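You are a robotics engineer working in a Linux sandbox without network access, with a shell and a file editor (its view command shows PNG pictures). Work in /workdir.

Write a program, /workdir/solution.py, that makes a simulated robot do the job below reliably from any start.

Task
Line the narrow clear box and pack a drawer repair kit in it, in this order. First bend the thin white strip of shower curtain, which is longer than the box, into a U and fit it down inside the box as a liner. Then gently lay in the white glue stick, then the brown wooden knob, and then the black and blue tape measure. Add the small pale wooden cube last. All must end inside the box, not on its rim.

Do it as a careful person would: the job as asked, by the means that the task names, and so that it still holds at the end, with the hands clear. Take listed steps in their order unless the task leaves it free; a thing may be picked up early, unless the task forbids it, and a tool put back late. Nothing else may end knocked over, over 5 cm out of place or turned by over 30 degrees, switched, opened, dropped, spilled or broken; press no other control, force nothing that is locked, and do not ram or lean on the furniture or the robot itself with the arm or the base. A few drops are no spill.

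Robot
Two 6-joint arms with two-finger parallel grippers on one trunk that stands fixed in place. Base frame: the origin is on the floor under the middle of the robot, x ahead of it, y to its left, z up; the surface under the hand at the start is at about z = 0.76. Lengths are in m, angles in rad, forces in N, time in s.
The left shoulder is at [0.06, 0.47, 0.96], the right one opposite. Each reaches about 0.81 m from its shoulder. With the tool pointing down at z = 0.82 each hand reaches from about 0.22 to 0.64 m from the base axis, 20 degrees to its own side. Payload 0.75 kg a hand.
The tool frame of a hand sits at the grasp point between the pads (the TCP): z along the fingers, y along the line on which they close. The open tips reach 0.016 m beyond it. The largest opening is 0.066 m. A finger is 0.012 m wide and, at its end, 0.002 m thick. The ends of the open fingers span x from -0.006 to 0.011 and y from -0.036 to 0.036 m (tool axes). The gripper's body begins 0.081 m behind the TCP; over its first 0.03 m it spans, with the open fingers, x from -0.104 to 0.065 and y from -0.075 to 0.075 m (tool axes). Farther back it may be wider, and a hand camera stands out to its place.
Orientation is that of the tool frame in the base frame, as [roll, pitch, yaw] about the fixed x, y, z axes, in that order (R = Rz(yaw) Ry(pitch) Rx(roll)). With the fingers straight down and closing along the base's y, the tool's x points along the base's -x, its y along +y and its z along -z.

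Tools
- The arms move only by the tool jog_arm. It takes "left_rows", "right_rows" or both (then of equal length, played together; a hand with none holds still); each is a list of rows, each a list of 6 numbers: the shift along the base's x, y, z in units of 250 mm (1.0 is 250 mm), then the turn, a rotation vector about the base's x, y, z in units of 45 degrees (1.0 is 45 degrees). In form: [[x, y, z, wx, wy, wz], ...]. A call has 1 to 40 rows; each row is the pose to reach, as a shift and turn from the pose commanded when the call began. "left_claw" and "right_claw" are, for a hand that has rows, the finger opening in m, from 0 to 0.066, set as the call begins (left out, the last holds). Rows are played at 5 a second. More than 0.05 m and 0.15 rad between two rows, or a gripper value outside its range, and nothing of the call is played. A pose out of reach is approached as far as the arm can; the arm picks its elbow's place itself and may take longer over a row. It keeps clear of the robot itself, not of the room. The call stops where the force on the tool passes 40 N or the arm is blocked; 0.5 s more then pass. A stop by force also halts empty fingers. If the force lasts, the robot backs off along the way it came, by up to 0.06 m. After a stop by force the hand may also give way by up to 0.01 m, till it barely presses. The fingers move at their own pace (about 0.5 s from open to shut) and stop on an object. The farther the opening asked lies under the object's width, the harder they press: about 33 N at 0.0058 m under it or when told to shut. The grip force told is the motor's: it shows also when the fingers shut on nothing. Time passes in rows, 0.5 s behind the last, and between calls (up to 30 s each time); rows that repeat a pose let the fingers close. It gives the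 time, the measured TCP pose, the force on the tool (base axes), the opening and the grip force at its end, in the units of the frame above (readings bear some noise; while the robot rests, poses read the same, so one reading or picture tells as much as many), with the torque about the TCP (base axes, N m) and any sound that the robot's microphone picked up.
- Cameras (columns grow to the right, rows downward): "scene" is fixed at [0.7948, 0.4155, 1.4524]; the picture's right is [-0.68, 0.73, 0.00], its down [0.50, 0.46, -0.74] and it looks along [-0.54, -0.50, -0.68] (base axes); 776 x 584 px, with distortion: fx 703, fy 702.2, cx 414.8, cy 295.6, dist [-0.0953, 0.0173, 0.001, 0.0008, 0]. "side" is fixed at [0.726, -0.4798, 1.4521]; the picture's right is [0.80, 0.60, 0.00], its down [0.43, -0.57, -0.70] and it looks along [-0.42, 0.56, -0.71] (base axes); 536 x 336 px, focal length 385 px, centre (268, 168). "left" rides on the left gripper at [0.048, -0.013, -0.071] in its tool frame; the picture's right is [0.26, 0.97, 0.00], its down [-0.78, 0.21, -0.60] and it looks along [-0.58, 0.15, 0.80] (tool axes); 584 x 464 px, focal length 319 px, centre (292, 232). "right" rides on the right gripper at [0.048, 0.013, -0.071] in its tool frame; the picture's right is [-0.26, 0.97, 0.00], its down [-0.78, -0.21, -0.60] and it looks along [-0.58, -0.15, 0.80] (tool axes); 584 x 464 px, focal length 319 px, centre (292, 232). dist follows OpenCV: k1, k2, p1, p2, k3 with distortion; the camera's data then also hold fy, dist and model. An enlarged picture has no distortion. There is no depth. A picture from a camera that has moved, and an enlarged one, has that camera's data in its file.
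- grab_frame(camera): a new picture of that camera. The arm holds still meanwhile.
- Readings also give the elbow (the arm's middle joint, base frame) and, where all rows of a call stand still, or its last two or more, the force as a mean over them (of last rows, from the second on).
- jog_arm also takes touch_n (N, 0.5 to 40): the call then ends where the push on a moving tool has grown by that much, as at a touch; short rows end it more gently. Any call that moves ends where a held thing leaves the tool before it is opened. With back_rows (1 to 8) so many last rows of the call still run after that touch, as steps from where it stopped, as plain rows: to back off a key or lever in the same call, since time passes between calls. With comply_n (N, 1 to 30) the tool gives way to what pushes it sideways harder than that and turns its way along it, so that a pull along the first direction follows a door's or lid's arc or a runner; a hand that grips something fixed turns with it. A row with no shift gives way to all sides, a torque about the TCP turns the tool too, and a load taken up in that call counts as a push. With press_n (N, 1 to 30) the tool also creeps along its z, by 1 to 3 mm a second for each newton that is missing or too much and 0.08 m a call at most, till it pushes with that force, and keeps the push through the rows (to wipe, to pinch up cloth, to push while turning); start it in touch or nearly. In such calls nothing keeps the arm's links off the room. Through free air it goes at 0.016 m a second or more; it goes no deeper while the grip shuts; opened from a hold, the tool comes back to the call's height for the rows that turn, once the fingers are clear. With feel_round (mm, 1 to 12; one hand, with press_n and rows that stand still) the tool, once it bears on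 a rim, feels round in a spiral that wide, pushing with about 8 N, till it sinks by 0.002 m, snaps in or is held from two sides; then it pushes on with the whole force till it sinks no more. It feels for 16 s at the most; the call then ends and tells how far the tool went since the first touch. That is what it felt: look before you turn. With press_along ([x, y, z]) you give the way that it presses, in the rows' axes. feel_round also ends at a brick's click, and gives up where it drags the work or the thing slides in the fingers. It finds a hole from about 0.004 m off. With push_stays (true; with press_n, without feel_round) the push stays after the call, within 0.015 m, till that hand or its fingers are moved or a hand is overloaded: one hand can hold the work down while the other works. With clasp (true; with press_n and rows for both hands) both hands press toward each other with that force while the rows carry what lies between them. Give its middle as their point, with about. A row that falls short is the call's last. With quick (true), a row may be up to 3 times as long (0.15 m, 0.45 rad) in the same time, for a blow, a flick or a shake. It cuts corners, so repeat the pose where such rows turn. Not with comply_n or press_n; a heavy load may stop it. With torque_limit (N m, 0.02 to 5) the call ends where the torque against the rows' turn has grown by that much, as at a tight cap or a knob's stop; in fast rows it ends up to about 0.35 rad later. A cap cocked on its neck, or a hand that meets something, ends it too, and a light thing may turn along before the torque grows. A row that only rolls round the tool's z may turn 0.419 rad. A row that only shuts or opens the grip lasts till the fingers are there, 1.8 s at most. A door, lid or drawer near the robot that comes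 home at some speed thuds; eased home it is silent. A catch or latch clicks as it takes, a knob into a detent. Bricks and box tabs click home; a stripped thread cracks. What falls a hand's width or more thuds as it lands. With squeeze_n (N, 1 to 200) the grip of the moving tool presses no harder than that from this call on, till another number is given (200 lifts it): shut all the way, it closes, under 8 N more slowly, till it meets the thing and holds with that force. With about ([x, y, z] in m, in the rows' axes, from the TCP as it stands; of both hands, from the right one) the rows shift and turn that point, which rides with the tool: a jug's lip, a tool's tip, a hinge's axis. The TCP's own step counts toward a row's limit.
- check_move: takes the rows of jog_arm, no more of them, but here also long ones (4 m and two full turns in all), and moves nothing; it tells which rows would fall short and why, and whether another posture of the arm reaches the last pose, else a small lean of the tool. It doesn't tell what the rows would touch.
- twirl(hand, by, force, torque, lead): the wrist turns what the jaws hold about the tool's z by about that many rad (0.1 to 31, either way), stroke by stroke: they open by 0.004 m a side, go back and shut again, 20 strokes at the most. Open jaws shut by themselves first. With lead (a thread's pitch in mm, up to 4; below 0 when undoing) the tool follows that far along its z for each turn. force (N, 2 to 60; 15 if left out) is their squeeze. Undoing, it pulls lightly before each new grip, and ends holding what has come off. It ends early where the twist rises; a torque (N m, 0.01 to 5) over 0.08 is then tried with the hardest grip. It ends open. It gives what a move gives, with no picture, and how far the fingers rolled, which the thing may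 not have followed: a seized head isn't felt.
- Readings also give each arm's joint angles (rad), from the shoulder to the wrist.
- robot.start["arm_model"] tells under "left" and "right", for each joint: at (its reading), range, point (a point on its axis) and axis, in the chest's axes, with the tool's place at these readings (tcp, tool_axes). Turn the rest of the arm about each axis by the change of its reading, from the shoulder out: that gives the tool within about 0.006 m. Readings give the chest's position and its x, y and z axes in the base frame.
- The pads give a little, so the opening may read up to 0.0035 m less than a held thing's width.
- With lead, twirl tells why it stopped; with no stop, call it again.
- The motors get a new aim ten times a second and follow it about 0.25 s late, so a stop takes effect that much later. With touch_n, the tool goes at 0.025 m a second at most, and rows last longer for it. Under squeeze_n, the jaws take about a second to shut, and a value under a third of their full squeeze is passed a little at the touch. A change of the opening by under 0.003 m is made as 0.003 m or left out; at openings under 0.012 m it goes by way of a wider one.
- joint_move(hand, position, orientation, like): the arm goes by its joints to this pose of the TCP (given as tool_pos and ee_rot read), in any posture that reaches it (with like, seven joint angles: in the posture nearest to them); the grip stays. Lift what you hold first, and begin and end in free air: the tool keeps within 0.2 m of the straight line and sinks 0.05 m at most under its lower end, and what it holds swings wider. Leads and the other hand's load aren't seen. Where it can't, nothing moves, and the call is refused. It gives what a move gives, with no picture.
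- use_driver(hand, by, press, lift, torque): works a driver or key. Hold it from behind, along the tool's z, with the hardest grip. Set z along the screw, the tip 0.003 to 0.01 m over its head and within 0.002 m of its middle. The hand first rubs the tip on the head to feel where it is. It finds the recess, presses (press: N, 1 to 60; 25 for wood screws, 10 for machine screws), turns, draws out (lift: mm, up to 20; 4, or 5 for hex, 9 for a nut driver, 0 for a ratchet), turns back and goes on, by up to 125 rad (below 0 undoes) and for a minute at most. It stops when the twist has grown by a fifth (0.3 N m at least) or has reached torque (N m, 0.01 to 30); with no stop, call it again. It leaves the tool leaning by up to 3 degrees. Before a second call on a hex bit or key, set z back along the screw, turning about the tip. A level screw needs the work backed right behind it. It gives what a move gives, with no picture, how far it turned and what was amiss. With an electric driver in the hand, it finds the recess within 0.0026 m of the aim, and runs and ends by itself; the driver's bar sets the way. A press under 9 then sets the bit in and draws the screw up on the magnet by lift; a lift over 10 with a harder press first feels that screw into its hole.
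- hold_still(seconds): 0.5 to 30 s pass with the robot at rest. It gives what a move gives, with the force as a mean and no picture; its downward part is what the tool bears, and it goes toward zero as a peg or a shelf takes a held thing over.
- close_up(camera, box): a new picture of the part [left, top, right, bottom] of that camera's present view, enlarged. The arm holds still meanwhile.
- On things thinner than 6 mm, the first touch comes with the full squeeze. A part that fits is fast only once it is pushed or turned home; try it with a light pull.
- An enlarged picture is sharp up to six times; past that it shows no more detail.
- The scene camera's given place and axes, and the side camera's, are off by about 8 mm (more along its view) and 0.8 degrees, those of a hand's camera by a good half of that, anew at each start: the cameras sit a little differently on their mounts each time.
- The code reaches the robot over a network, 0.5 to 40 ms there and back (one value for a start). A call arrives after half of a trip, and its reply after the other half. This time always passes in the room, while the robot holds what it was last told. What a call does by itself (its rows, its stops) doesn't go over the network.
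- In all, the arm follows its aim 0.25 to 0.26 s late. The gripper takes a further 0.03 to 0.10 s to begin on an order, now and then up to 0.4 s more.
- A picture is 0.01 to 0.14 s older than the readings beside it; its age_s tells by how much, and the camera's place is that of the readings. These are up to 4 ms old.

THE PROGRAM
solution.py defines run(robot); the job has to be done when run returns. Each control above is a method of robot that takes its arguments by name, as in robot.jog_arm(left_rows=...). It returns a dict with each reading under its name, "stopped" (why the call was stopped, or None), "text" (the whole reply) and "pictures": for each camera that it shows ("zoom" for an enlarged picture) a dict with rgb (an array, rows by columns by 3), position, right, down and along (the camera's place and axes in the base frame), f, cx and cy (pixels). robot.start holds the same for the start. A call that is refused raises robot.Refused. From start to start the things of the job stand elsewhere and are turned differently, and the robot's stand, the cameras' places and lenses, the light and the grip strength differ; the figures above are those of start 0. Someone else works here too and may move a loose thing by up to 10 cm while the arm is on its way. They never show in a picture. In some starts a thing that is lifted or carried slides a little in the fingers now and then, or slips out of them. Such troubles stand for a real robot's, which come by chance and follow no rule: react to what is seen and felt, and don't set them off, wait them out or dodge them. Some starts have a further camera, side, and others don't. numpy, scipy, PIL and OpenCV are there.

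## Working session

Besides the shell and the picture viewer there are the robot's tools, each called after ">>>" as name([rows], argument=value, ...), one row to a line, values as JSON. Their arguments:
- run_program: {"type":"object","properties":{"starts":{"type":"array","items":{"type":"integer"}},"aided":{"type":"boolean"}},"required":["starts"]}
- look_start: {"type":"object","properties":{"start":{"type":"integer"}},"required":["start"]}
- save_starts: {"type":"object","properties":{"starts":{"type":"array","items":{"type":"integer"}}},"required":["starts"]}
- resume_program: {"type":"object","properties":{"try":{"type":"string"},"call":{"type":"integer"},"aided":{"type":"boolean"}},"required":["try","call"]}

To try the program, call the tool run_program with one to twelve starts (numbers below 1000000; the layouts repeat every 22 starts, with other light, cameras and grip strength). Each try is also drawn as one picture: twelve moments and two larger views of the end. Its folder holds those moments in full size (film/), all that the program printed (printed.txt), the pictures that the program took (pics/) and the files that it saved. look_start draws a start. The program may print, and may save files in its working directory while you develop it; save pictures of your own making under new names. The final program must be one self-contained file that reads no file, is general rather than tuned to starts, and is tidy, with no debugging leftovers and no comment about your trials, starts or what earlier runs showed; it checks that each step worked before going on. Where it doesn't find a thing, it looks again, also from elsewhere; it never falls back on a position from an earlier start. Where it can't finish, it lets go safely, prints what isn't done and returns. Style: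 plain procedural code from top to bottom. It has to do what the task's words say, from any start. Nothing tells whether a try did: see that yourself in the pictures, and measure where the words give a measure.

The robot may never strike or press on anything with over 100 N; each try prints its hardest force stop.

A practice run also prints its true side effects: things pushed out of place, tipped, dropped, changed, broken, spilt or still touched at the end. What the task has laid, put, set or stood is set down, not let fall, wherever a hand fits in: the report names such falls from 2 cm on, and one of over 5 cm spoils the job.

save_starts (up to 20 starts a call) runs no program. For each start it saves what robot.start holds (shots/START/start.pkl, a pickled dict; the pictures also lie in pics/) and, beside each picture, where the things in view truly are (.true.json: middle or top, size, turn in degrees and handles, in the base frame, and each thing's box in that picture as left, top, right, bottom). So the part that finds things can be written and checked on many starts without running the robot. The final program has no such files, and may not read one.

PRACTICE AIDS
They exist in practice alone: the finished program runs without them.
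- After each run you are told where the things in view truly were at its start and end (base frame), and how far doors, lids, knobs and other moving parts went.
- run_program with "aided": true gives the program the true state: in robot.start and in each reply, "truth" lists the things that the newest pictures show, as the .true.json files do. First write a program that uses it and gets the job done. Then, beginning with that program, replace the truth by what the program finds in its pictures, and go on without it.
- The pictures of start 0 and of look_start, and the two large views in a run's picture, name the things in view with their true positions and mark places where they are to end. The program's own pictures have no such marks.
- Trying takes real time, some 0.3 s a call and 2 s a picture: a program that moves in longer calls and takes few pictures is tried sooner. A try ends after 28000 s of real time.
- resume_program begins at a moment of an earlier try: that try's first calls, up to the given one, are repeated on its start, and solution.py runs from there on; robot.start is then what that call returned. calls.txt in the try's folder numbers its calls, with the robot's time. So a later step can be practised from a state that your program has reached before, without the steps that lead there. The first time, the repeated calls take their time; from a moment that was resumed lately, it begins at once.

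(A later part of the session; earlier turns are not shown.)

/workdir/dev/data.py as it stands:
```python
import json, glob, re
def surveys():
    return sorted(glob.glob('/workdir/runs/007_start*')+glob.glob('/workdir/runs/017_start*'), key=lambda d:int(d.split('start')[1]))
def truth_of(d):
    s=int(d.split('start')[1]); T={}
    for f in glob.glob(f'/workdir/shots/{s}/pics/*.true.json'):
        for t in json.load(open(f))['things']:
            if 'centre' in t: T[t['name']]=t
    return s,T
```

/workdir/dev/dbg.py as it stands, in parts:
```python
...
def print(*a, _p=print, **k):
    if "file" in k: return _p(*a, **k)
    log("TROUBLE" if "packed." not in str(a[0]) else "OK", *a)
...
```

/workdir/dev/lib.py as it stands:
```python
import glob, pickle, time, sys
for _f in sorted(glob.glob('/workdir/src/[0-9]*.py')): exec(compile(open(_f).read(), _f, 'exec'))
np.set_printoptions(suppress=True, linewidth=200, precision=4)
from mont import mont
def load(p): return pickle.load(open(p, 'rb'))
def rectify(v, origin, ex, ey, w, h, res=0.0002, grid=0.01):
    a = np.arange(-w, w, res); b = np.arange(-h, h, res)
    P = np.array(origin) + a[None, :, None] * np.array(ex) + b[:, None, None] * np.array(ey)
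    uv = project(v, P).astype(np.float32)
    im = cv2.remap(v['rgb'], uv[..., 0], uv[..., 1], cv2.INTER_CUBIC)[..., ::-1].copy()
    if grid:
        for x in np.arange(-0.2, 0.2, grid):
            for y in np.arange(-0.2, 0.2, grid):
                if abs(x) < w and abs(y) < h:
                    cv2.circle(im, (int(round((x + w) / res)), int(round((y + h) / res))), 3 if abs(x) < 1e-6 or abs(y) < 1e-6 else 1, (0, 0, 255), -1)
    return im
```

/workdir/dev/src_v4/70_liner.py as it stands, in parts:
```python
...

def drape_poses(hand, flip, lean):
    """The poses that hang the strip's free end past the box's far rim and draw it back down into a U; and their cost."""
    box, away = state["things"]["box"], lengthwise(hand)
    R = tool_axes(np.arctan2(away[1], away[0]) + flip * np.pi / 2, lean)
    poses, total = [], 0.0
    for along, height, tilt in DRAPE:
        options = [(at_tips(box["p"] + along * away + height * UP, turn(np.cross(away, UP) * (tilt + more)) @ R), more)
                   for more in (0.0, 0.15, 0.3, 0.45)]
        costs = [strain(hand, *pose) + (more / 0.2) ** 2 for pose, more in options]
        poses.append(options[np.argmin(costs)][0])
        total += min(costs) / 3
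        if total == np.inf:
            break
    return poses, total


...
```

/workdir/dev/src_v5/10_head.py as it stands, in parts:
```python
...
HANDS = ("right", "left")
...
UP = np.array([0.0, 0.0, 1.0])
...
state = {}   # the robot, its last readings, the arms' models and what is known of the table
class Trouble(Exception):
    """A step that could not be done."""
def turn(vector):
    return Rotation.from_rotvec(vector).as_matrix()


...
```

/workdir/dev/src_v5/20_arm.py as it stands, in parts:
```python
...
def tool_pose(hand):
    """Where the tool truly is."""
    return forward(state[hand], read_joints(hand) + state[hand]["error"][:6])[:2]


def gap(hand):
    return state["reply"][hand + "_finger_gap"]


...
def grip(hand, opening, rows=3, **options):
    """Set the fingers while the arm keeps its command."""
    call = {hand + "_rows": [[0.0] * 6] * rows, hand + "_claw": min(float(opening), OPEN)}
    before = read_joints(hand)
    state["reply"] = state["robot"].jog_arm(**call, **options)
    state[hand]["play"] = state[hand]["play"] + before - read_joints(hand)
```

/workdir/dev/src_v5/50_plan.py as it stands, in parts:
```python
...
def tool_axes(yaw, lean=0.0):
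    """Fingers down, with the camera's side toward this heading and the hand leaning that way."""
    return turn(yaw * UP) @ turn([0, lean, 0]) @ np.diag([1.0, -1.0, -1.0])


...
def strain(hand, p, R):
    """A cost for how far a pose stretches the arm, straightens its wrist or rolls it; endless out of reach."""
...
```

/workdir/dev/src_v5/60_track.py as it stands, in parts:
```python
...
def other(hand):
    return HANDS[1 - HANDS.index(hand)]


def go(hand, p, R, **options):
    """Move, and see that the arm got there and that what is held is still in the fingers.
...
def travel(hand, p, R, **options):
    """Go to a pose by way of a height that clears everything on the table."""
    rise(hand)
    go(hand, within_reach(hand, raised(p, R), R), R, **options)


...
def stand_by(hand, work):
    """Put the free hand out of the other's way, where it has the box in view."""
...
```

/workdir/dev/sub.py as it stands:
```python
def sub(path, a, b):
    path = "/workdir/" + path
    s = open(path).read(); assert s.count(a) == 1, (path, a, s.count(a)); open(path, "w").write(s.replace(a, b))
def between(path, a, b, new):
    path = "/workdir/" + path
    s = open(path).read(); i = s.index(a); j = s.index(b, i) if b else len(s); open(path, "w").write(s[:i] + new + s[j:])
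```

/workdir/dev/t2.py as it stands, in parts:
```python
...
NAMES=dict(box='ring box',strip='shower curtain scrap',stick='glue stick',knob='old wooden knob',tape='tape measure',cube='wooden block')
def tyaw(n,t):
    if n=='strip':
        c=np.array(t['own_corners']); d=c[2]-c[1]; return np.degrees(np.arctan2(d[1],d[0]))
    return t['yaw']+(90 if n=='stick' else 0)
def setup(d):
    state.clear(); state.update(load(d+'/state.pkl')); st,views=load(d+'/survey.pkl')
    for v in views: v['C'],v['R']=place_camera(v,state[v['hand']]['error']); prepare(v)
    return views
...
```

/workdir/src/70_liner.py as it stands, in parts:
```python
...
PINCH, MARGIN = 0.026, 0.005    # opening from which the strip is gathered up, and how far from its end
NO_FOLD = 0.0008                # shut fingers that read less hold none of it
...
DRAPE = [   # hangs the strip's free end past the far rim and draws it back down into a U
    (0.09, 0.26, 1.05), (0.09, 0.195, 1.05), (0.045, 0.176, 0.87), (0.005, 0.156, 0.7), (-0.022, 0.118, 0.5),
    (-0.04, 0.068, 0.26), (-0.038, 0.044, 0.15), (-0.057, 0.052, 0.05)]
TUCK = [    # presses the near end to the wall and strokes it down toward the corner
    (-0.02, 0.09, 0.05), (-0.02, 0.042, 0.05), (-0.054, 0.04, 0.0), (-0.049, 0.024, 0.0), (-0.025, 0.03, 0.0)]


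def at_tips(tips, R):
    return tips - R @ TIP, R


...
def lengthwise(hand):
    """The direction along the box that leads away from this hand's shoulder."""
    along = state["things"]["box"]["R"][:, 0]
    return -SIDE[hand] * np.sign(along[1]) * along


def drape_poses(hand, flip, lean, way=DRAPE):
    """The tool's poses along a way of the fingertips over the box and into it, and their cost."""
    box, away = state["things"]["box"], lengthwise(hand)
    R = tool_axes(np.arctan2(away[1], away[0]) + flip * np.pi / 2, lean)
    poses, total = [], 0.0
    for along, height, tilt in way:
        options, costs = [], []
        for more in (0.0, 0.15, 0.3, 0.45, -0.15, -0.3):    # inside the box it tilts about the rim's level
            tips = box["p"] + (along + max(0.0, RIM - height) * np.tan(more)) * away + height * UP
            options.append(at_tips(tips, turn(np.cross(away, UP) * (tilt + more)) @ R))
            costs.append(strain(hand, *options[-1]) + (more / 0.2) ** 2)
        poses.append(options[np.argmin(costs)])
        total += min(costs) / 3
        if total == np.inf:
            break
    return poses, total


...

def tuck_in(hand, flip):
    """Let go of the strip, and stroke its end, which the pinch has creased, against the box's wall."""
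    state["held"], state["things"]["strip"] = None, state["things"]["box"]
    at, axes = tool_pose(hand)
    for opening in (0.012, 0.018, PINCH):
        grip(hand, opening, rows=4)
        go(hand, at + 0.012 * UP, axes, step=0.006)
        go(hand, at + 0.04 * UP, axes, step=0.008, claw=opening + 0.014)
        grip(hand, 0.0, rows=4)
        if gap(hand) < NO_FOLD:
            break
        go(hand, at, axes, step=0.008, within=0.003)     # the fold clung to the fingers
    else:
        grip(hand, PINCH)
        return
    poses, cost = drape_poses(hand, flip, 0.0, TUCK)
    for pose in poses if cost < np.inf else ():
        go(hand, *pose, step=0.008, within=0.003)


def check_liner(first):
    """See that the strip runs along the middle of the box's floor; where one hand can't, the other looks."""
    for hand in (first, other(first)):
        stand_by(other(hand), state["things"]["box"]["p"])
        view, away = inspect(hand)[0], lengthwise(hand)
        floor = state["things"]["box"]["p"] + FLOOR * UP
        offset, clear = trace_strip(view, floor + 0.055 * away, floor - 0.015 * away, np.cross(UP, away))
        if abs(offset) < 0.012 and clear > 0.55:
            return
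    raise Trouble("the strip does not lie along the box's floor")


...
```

View /tmp/m.png

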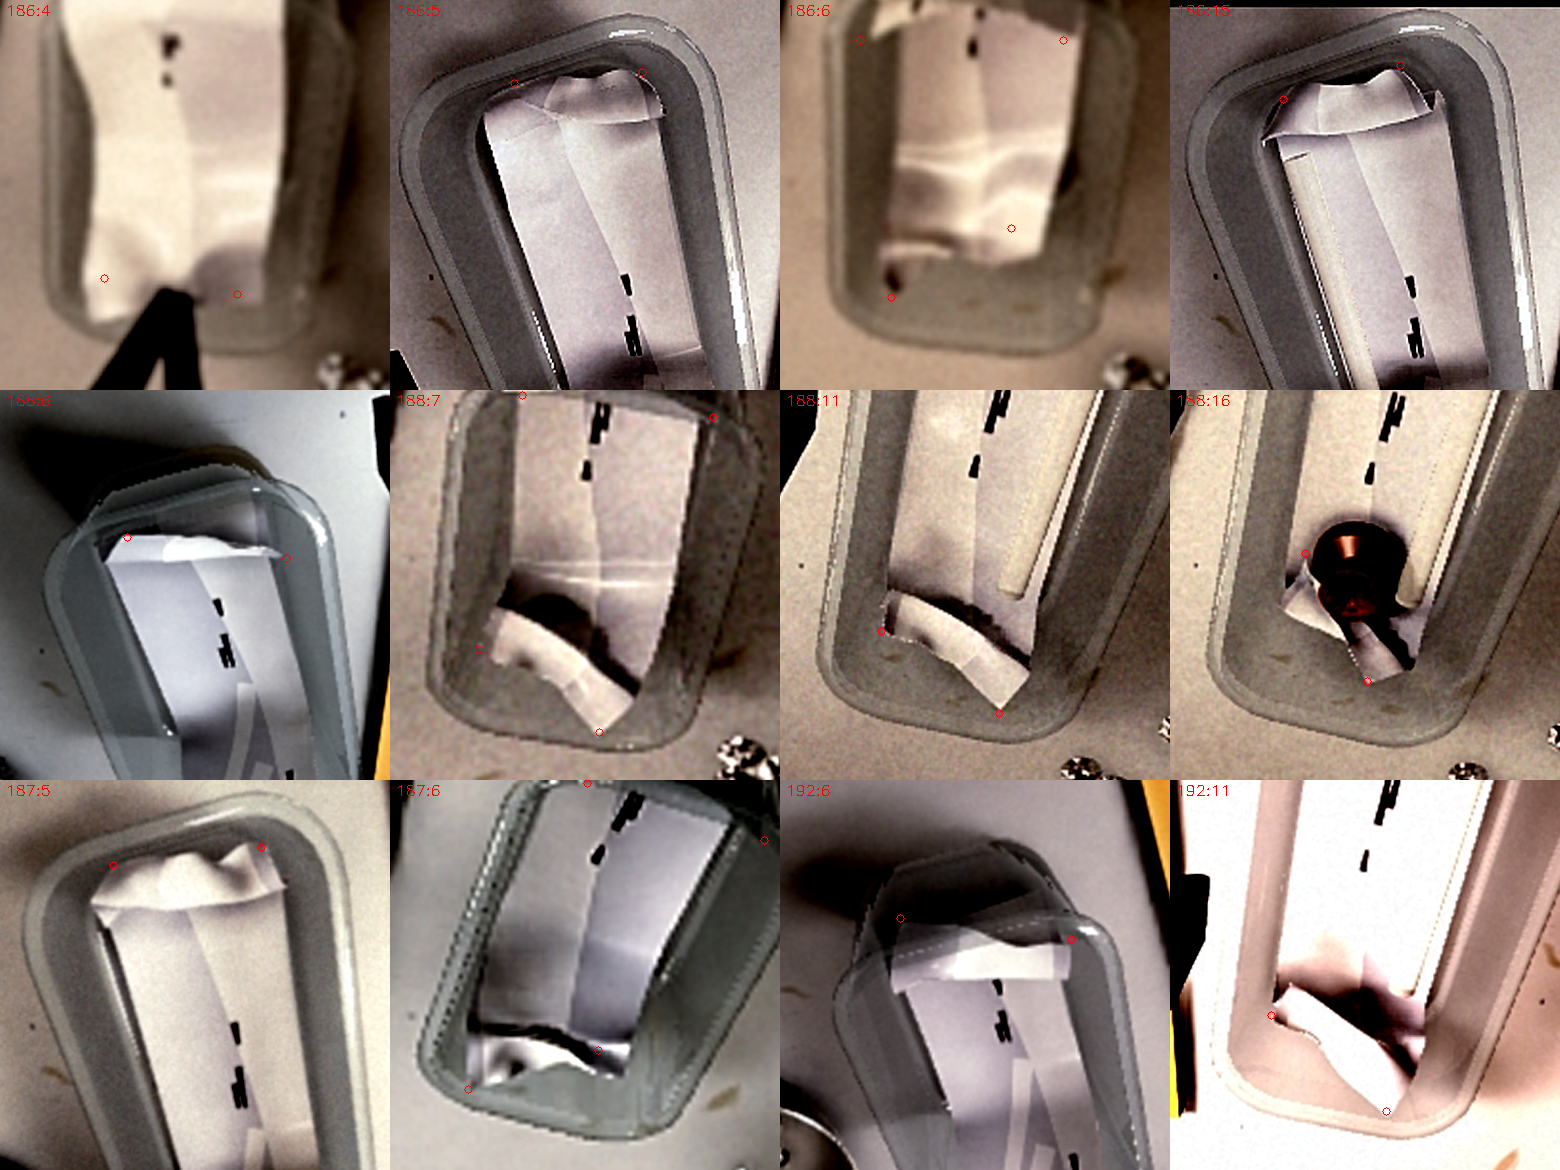

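```bash
cd /workdir && for s in 188 192 194; do grep -A9 -m1 'grip . 0.0120' runs/057_start$s/log.txt | cut -c1-110; echo; done; sed -n 1,60p src/50_plan.py; cat dev/t8.py
```

```text
  grip r 0.0120 gap 0.0124 #112
  move r [ 0.471 -0.034  0.067] err [-0.4 -0.4 -2.1] 0.4 F [-2. -2. -8.] gap 0.0124 #113 
  move r [ 0.471 -0.034  0.095] err [ 0.3  0.4 -0.1] 0.3 F [-3. -2. -8.] gap 0.0264 #114 
  grip r 0.0000 gap 0.0 #115
  move r [0.463 0.002 0.09 ] err [-0.1  0.7 -0.1] 0.4 F [-25. -23.  -1.] gap 0.0 #117 
  move r [0.462 0.008 0.042] err [-0.4 -2.2  0.8] 0.4 F [2. 2. 5.] gap 0.0 #118 
  move r [ 0.469 -0.028  0.04 ] err [-0.3  0.7 -1.7] 0.5 F [12. 10.  3.] gap 0.0 #119 
  move r [ 0.466 -0.015  0.024] err [-0.4 -0.9 -2. ] 0.4 F [-7. -6.  3.] gap 0.0 #122 
  move r [0.462 0.007 0.03 ] err [ 0.2 -0.7 -1.5] 0.2 F [-11. -12.   3.] gap 0.0 #123 
INSPECT  #123

  grip r 0.0120 gap 0.0125 #113
  move r [0.458 0.027 0.065] err [-0.5 -0.7 -3.2] 0.6 F [-0. -3. -8.] gap 0.0125 #114 
  move r [0.458 0.027 0.093] err [-0.1  1.4 -0.5] 0.3 F [-1. -2. -9.] gap 0.0255 #115 
  grip r 0.0000 gap 0.0 #116
INSPECT  #116
  move r [0.459 0.029 0.13 ] err [0.9 1.1 1.1] 0.3 F [ 0. -2. -8.] gap 0.0 #117 
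  move r [ 0.441 -0.111  0.154] err [-0.8  1.4  4.9] 3.3 F [10. 10. -3.] gap 0.066 #118 
  look 6 r  box [0.464, 0.083, 0.79] y84.0 t0 strip [0.461, 0.08, 0.781] top 0.814
  look 7 l  box [0.464, 0.083, 0.79] y84.0 t0 strip [0.461, 0.08, 0.781] top 0.814
  fit box [6, 7] [0.4655 0.0828 0.759 ] y82.8 moved [0.  0.7 0. ] clear 0.91 seen 2.00

  grip r 0.0120 gap 0.0126 #109
  move r [0.405 0.005 0.063] err [-0.3  0.6 -3.5] 0.5 F [-0.  0. -8.] gap 0.0126 #110 
  move r [0.405 0.005 0.091] err [ 0.   0.  -0.2] 0.4 F [ 0.  1. -9.] gap 0.0264 #111 
  grip r 0.0000 gap 0.0 #112
  move r [0.403 0.042 0.09 ] err [-0.3 -0.  -0.8] 0.4 F [-12. -15.  -2.] gap 0.0 #114 
  move r [0.403 0.048 0.042] err [0.7 0.6 0.1] 0.2 F [-15. -22.   2.] gap 0.0 #116 
  move r [0.405 0.011 0.04 ] err [0.3 0.7 2. ] 0.2 F [-14. -18.  -0.] gap 0.0 #118 
  move r [0.405 0.019 0.024] err [-1.2  1.  -0.2] 0.3 F [-16. -21.   2.] gap 0.0 #120 
  move r [0.403 0.047 0.03 ] err [0.7 0.3 0.2] 0.5 F [15. 20. -4.] gap 0.0 #121 
INSPECT  #121



# ---------------------------------------------------------------- planning grips

LEANS = (0.15, 0.3, 0.0, 0.45, -0.15, 0.6, -0.3, 0.75, -0.45, -0.6)
GRIPS = {   # width in the fingers, opening on the way to it, the grip's height on the thing and depth in the fingers
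    "stick": dict(width=0.010, opening=0.030, height=0.0055, depth=0.003, yaw=0.0, leans=LEANS),
    "knob": dict(width=0.021, opening=0.043, height=0.026, depth=0.009, yaw=0.0, leans=LEANS),
    "tape": dict(width=0.032, opening=0.056, height=0.045, depth=0.017, yaw=0.0, leans=LEANS),
    "cube": dict(width=0.022, opening=0.044, height=0.015, depth=0.009, yaw=0.0, leans=LEANS),
    "fallen knob": dict(width=0.021, opening=0.046, height=0.024, depth=0.006, yaw=0.0, leans=(-1.83, -1.6, -2.05)),
    "fallen tape": dict(width=0.063, opening=OPEN, height=0.050, depth=0.005, yaw=np.pi / 2, wedge=0.012,
                        leans=(0.8, -0.8, 0.95, -0.95, 0.65, -0.65, 1.1, -1.1, 1.25, -1.25, 1.4, -1.4))}
TURNS = dict(stick=2, knob=24, tape=2, cube=4)      # the kit in its order, and how many turns of each look alike
RELEASE = 0.007     # the fingers open by this much to let go
TRAVEL = 0.13       # height of the fingertips over the table on their way
CLUTTER = 0.032     # the hand's body stays higher than this, clear of the dishes and whatever else lies about
BODY = [((-0.025, -0.075, -0.078), (0.025, 0.075, -0.078)), ((0.02, -0.035, -0.073), (0.058, 0.035, -0.073)),
        ((0.065, -0.035, -0.11), (0.065, 0.035, -0.083)), ((-0.098, -0.023, -0.089), (-0.02, 0.023, -0.089)),
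        ((-0.118, -0.023, -0.13), (-0.118, 0.023, -0.11))]      # faces of the rail, the camera and the housing
SOLIDS = dict({name: SHAPES[name] for name in TURNS},       # the box is a block less its hollow
              box=np.vstack([ring(0.162, 0.090, 0.024, RIM), ring(0.162, 0.090, 0.024, 0.0)]),
              hollow=np.vstack([ring(0.131, 0.058, 0.014, -0.01), ring(0.160, 0.092, 0.023, 2 * RIM - FLOOR)]))
FACES = {name: np.unique(ConvexHull(points).equations.round(5), axis=0) for name, points in SOLIDS.items()}


def hand_points(opening):
    """Points all over the hand, in the tool frame."""
    parts = [np.mgrid[tuple(slice(a, b + 1e-6, (b - a) / np.ceil((b - a) / 0.008) if b > a else 1)
                            for a, b in zip(*face))].reshape(3, -1).T for face in BODY]
    for side in (-1, 1):
        tip, knee, root = finger(side, opening).reshape(3, 4, 3)
        parts += [np.linspace(tip, knee, 16).reshape(-1, 3), np.linspace(knee, root, 6).reshape(-1, 3)]
    return np.vstack(parts)


def clearance(points, things):
    """For each set of points, how near it comes to these things (up to 0.012 m)."""
    room = np.full(points.shape[:-1], 0.012)
    for name, thing in things.items():
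        if name in FACES:
            local = (points - thing["p"]) @ thing["R"]
            near = np.all(np.abs(local) < np.abs(SHAPES[name]).max(axis=0) + 0.012, axis=-1)
            local = np.c_[local[near], np.ones(near.sum())]
            away = (local @ FACES[name].T).max(axis=1)
            if name == "box":
                away = np.maximum(away, -(local @ FACES["hollow"].T).max(axis=1))
            room[near] = np.minimum(room[near], away)
    return room.min(axis=-1)


def tool_axes(yaw, lean=0.0):
    """Fingers down, with the camera's side toward this heading and the hand leaning that way."""
    return turn(yaw * UP) @ turn([0, lean, 0]) @ np.diag([1.0, -1.0, -1.0])


def make_hold(style, lean):
    """A way to hold a thing: the tool's pose in the thing's own frame, and the fingers' opening on it."""
    R = tool_axes(style["yaw"], lean)
    p = style["height"] * UP - R @ (TIP - style["depth"] * UP)
from t2 import *
for d in sorted(glob.glob('/workdir/runs/'+sys.argv[1]))[int(sys.argv[2])::2]:
    views=setup(d); s,T=truth_of('start%d'%(int(d.split('start')[1])%22)); o='%3d'%int(d.split('start')[1]); t0=time.time(); state['things']={}; state['packed']=[]
    for n in NAMES:
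        f=find(n,views); t=T[NAMES[n]]
        if f: note(n,f); o+='|%s %.0f z%.0f %s%.2f'%(n[:3],np.linalg.norm(f['p'][:2]-t['centre'][:2])*1e3,(f['p'][2]-state['table'])*1e3,'FALLEN ' if f['R'][2,2]<.9 else '',f['clear'])
        else: o+=' | %s NONE'%n
    f=find('folded strip',views); g=find('folded strip',without(views,{'strip':state['things']['strip']}))
    print(o,'t%.0f'%(time.time()-t0),plan_liner('strip',[]),'%.2f'%f['clear'] if f else None,g and (g['p'].round(2),g['sides'].round(2)),flush=True)
```

```bash
cd /workdir && cat dev/t7.py; sed -n '/^def strain/,/^def /p' src/50_plan.py
```

```text
from t2 import *
views=setup('/workdir/runs/007_start0')
for s in range(int(sys.argv[1]),22,2):
    _,T=truth_of('start%d'%s); th={}
    for n in NAMES:
        t=T[NAMES[n]]; y=tyaw(n,t)
        if n=='box': y=y%180
        th[n]=dict(p=np.r_[t['centre'][:2],state['table']+(0.009 if n=='stick' else 0)],R=turn(np.radians(y)*UP))
    state['things']=th; state['packed']=[]; state['tried']=[]; t0=time.time()
    C={l:packing_cost(l) for l in itertools.product((1,-1),(1,-1))}; l=min(C,key=C.get)
    o='%2d %s %s'%(s,np.round(list(C.values()),0),plan_liner('strip',[])[1:]); things=dict(th)
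    for n in TURNS:
        p=plan_move(n,things,l)
        if p['cost']<1e9:
            R=p['put']['R']; o+=' |%s q%.2f c%.0f l%.2f rm %.0f %.0f'%(p['hand'][0],min(posture(p['hand'],raised(*g),g[1])[2] for g in (grip_pose(p['hold'],p['put']),grip_pose(p['hold'],p['take']))),p['cost'],p['hold']['R'][0,2]*-1,p['take']['room']*1e3,p['put']['room']*1e3)
        else: o+=' |NONE'
        box=things['box']; things[n]=dict(p=box["p"] + box["R"] @ spot(n, things, l), R=box["R"])
    print(o,flush=True)
    state['things']=th; print('     drape',' '.join('%.2f:c%.1f w%.2f'%(ln,c,min(posture('right',*q)[4] for q in P) if c<1e9 else -9) for ln in (-0.36,-0.11,0.14,0.39,0.64) for P,c in [drape_poses('right',1,ln)]),'tuck %.1f'%drape_poses('right',1,0.0,TUCK)[1])
def strain(hand, p, R):
    """A cost for how far a pose stretches the arm, straightens its wrist or rolls it; endless out of reach."""
    if np.linalg.norm(p - 0.2 * R[:, 2] - state[hand]["point"][1]) > 0.605:
        return np.inf
    q = posture(hand, p, R)
    if q is None:
        return np.inf
    excess = [(1.0 - q[2]) / 0.25, (0.7 - q[2]) / 0.06, (0.32 - q[4]) / 0.05]
    return np.sum(np.maximum(0.0, excess) ** 2) + (q[5] / 2.2) ** 4


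def cramp(hand, p, R):
```

```bash
cd /workdir/dev && cat > t50.py <<'EOF'
from t2 import *
views=setup('/workdir/runs/007_start0')
W=[(-0.02, 0.09), (-0.02, 0.042), (-0.054, 0.04), (-0.049, 0.024), (-0.025, 0.03)]
for s in (0,4,8,9,12,14,15,16,20,21):
    _,T=truth_of('start%d'%s); t=T[NAMES['box']]; y=tyaw('box',t)%180
    box=dict(p=np.r_[t['centre'][:2],state['table']],R=turn(np.radians(y)*UP)); state['things']=dict(box=box)
    away=lengthwise('right'); o='%2d %s'%(s,box['p'][:2])
    for hand,flip,tilt in [('right',1,0),('right',-1,0),('left',1,0),('left',-1,0),('left',1,-0.15),('left',-1,-0.15),('left',1,-0.3)]:
        R=turn(np.cross(away,UP)*tilt)@tool_axes(np.arctan2(away[1],away[0])+flip*np.pi/2)
        o+=' | %s%+d %.2f: %5.1f'%(hand[0],flip,tilt,np.mean([strain(hand,*at_tips(box['p']+a*away+h*UP,R)) for a,h in W]))
    print(o)
EOF
OMP_NUM_THREADS=1 python3 t50.py
```

```text
 0 [0.4 0. ] | r+1 0.00:   0.1 | r-1 0.00:   1.1 | l+1 0.00:   inf | l-1 0.00:   inf | l+1 -0.15:   inf | l-1 -0.15:   5.1 | l+1 -0.30:   0.1
 4 [ 0.45 -0.05] | r+1 0.00:   0.1 | r-1 0.00:   1.3 | l+1 0.00:   inf | l-1 0.00:   inf | l+1 -0.15:   inf | l-1 -0.15:   inf | l+1 -0.30:   inf
 8 [ 0.408 -0.045] | r+1 0.00:   0.0 | r-1 0.00:   1.6 | l+1 0.00:   inf | l-1 0.00:   inf | l+1 -0.15:   inf | l-1 -0.15:   inf | l+1 -0.30:   inf
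 9 [0.4  0.05] | r+1 0.00:   inf | r-1 0.00:   inf | l+1 0.00:   0.6 | l-1 0.00:   1.7 | l+1 -0.15:   0.0 | l-1 -0.15:   1.5 | l+1 -0.30:   0.0
12 [0.463 0.02 ] | r+1 0.00:   inf | r-1 0.00:   inf | l+1 0.00:   inf | l-1 0.00:   inf | l+1 -0.15:   inf | l-1 -0.15:   inf | l+1 -0.30:   inf
14 [0.414 0.043] | r+1 0.00:   inf | r-1 0.00:   inf | l+1 0.00:   inf | l-1 0.00:   inf | l+1 -0.15:   0.2 | l-1 -0.15:   1.1 | l+1 -0.30:   0.0
15 [ 0.424 -0.034] | r+1 0.00:   0.0 | r-1 0.00:   0.9 | l+1 0.00:   inf | l-1 0.00:   inf | l+1 -0.15:   inf | l-1 -0.15:   inf | l+1 -0.30:   inf
16 [0.464 0.084] | r+1 0.00:   inf | r-1 0.00:   inf | l+1 0.00:   4.0 | l-1 0.00:   3.5 | l+1 -0.15:   0.2 | l-1 -0.15:   2.2 | l+1 -0.30:   0.0
20 [0.45 0.05] | r+1 0.00:   inf | r-1 0.00:   inf | l+1 0.00:   inf | l-1 0.00:   inf | l+1 -0.15:   1.6 | l-1 -0.15:   2.4 | l+1 -0.30:   0.1
21 [ 0.424 -0.019] | r+1 0.00:   0.2 | r-1 0.00:   1.5 | l+1 0.00:   inf | l-1 0.00:   inf | l+1 -0.15:   inf | l-1 -0.15:   inf | l+1 -0.30:   inf
```

```bash
cd /workdir/dev && rm -rf src_v6 && cp -r ../src src_v6 && cat > ed.py <<'EOF'
from sub import *
between('src/70_liner.py','def tuck_in(hand, flip):','def check_liner','''def free_strip(hand):
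    """Let go of the strip and lift the fingers off it; shut again, they tell whether its fold has clung to them."""
    state["held"], state["things"]["strip"] = None, state["things"]["box"]
    at, axes = tool_pose(hand)
    for opening in (0.012, 0.018, PINCH):
        grip(hand, opening, rows=4)
        go(hand, at + 0.012 * UP, axes, step=0.006)
        go(hand, at + 0.04 * UP, axes, step=0.008, claw=opening + 0.014)
        grip(hand, 0.0, rows=4)
        if gap(hand) < NO_FOLD:
            return
        go(hand, at, axes, step=0.008, within=0.003)
    grip(hand, PINCH)
    raise Trouble("the strip clings to the fingers")


def tuck_in(away):
    """With the hand that reaches best, stroke the strip's end, which the pinch has creased, against the box's wall."""
    box, ways = state["things"]["box"]["p"], []
    for hand, flip, tilt in itertools.product(HANDS, (1, -1), (0.0, 0.15, 0.3, 0.45)):
        R = turn(np.cross(UP, away) * tilt) @ tool_axes(np.arctan2(away[1], away[0]) + flip * np.pi / 2)
        poses = [at_tips(box + along * away + height * UP, R) for along, height in TUCK]
        ways.append((np.mean([strain(hand, *pose) for pose in poses]) + (tilt / 0.15) ** 2, hand, poses))
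    cost, hand, poses = min(ways, key=lambda way: way[0])
    if cost < np.inf:
        stand_by(other(hand), box)
        travel(hand, *poses[0], claw=0.0)
        for pose in poses:
            go(hand, *pose, step=0.008, within=0.003)


''')
between('src/70_liner.py','TUCK = [','\n\ndef at_tips','''TUCK = [    # presses the near end to the wall and strokes it down toward the corner
    (-0.02, 0.09), (-0.02, 0.042), (-0.054, 0.04), (-0.049, 0.024), (-0.025, 0.03)]
''')
sub('src/70_liner.py','''def drape_poses(hand, flip, lean, way=DRAPE):
    """The tool's poses along a way of the fingertips over the box and into it, and their cost."""''','''def drape_poses(hand, flip, lean):
    """The tool's poses on the strip's way over the box and into it, and their cost."""''')
sub('src/70_liner.py','for along, height, tilt in way:','for along, height, tilt in DRAPE:')
sub('src/70_liner.py','''                tuck_in(hand, flip)
''','''                free_strip(hand)
                tuck_in(lengthwise(hand))
''')
EOF
python3 ed.py; sed -i "s/,'tuck %.1f'%drape_poses('right',1,0.0,TUCK)\[1\]//" t7.py; cd ..; dev/mk.sh; python3 dev/lint.py | head -1; awk 'length>120' src/*.py; sed -n 1,14p src/70_liner.py
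```

```text
unused top ['run']


# ---------------------------------------------------------------- the liner

PINCH, MARGIN = 0.026, 0.005    # opening from which the strip is gathered up, and how far from its end
NO_FOLD = 0.0008                # shut fingers that read less hold none of it
# Ways of the fingertips: their place along the box, their height over the table, and how far the hand tilts back.
DRAPE = [   # hangs the strip's free end past the far rim and draws it back down into a U
    (0.09, 0.26, 1.05), (0.09, 0.195, 1.05), (0.045, 0.176, 0.87), (0.005, 0.156, 0.7), (-0.022, 0.118, 0.5),
    (-0.04, 0.068, 0.26), (-0.038, 0.044, 0.15), (-0.057, 0.052, 0.05)]
TUCK = [    # presses the near end to the wall and strokes it down toward the corner
    (-0.02, 0.09), (-0.02, 0.042), (-0.054, 0.04), (-0.049, 0.024), (-0.025, 0.03)]
```

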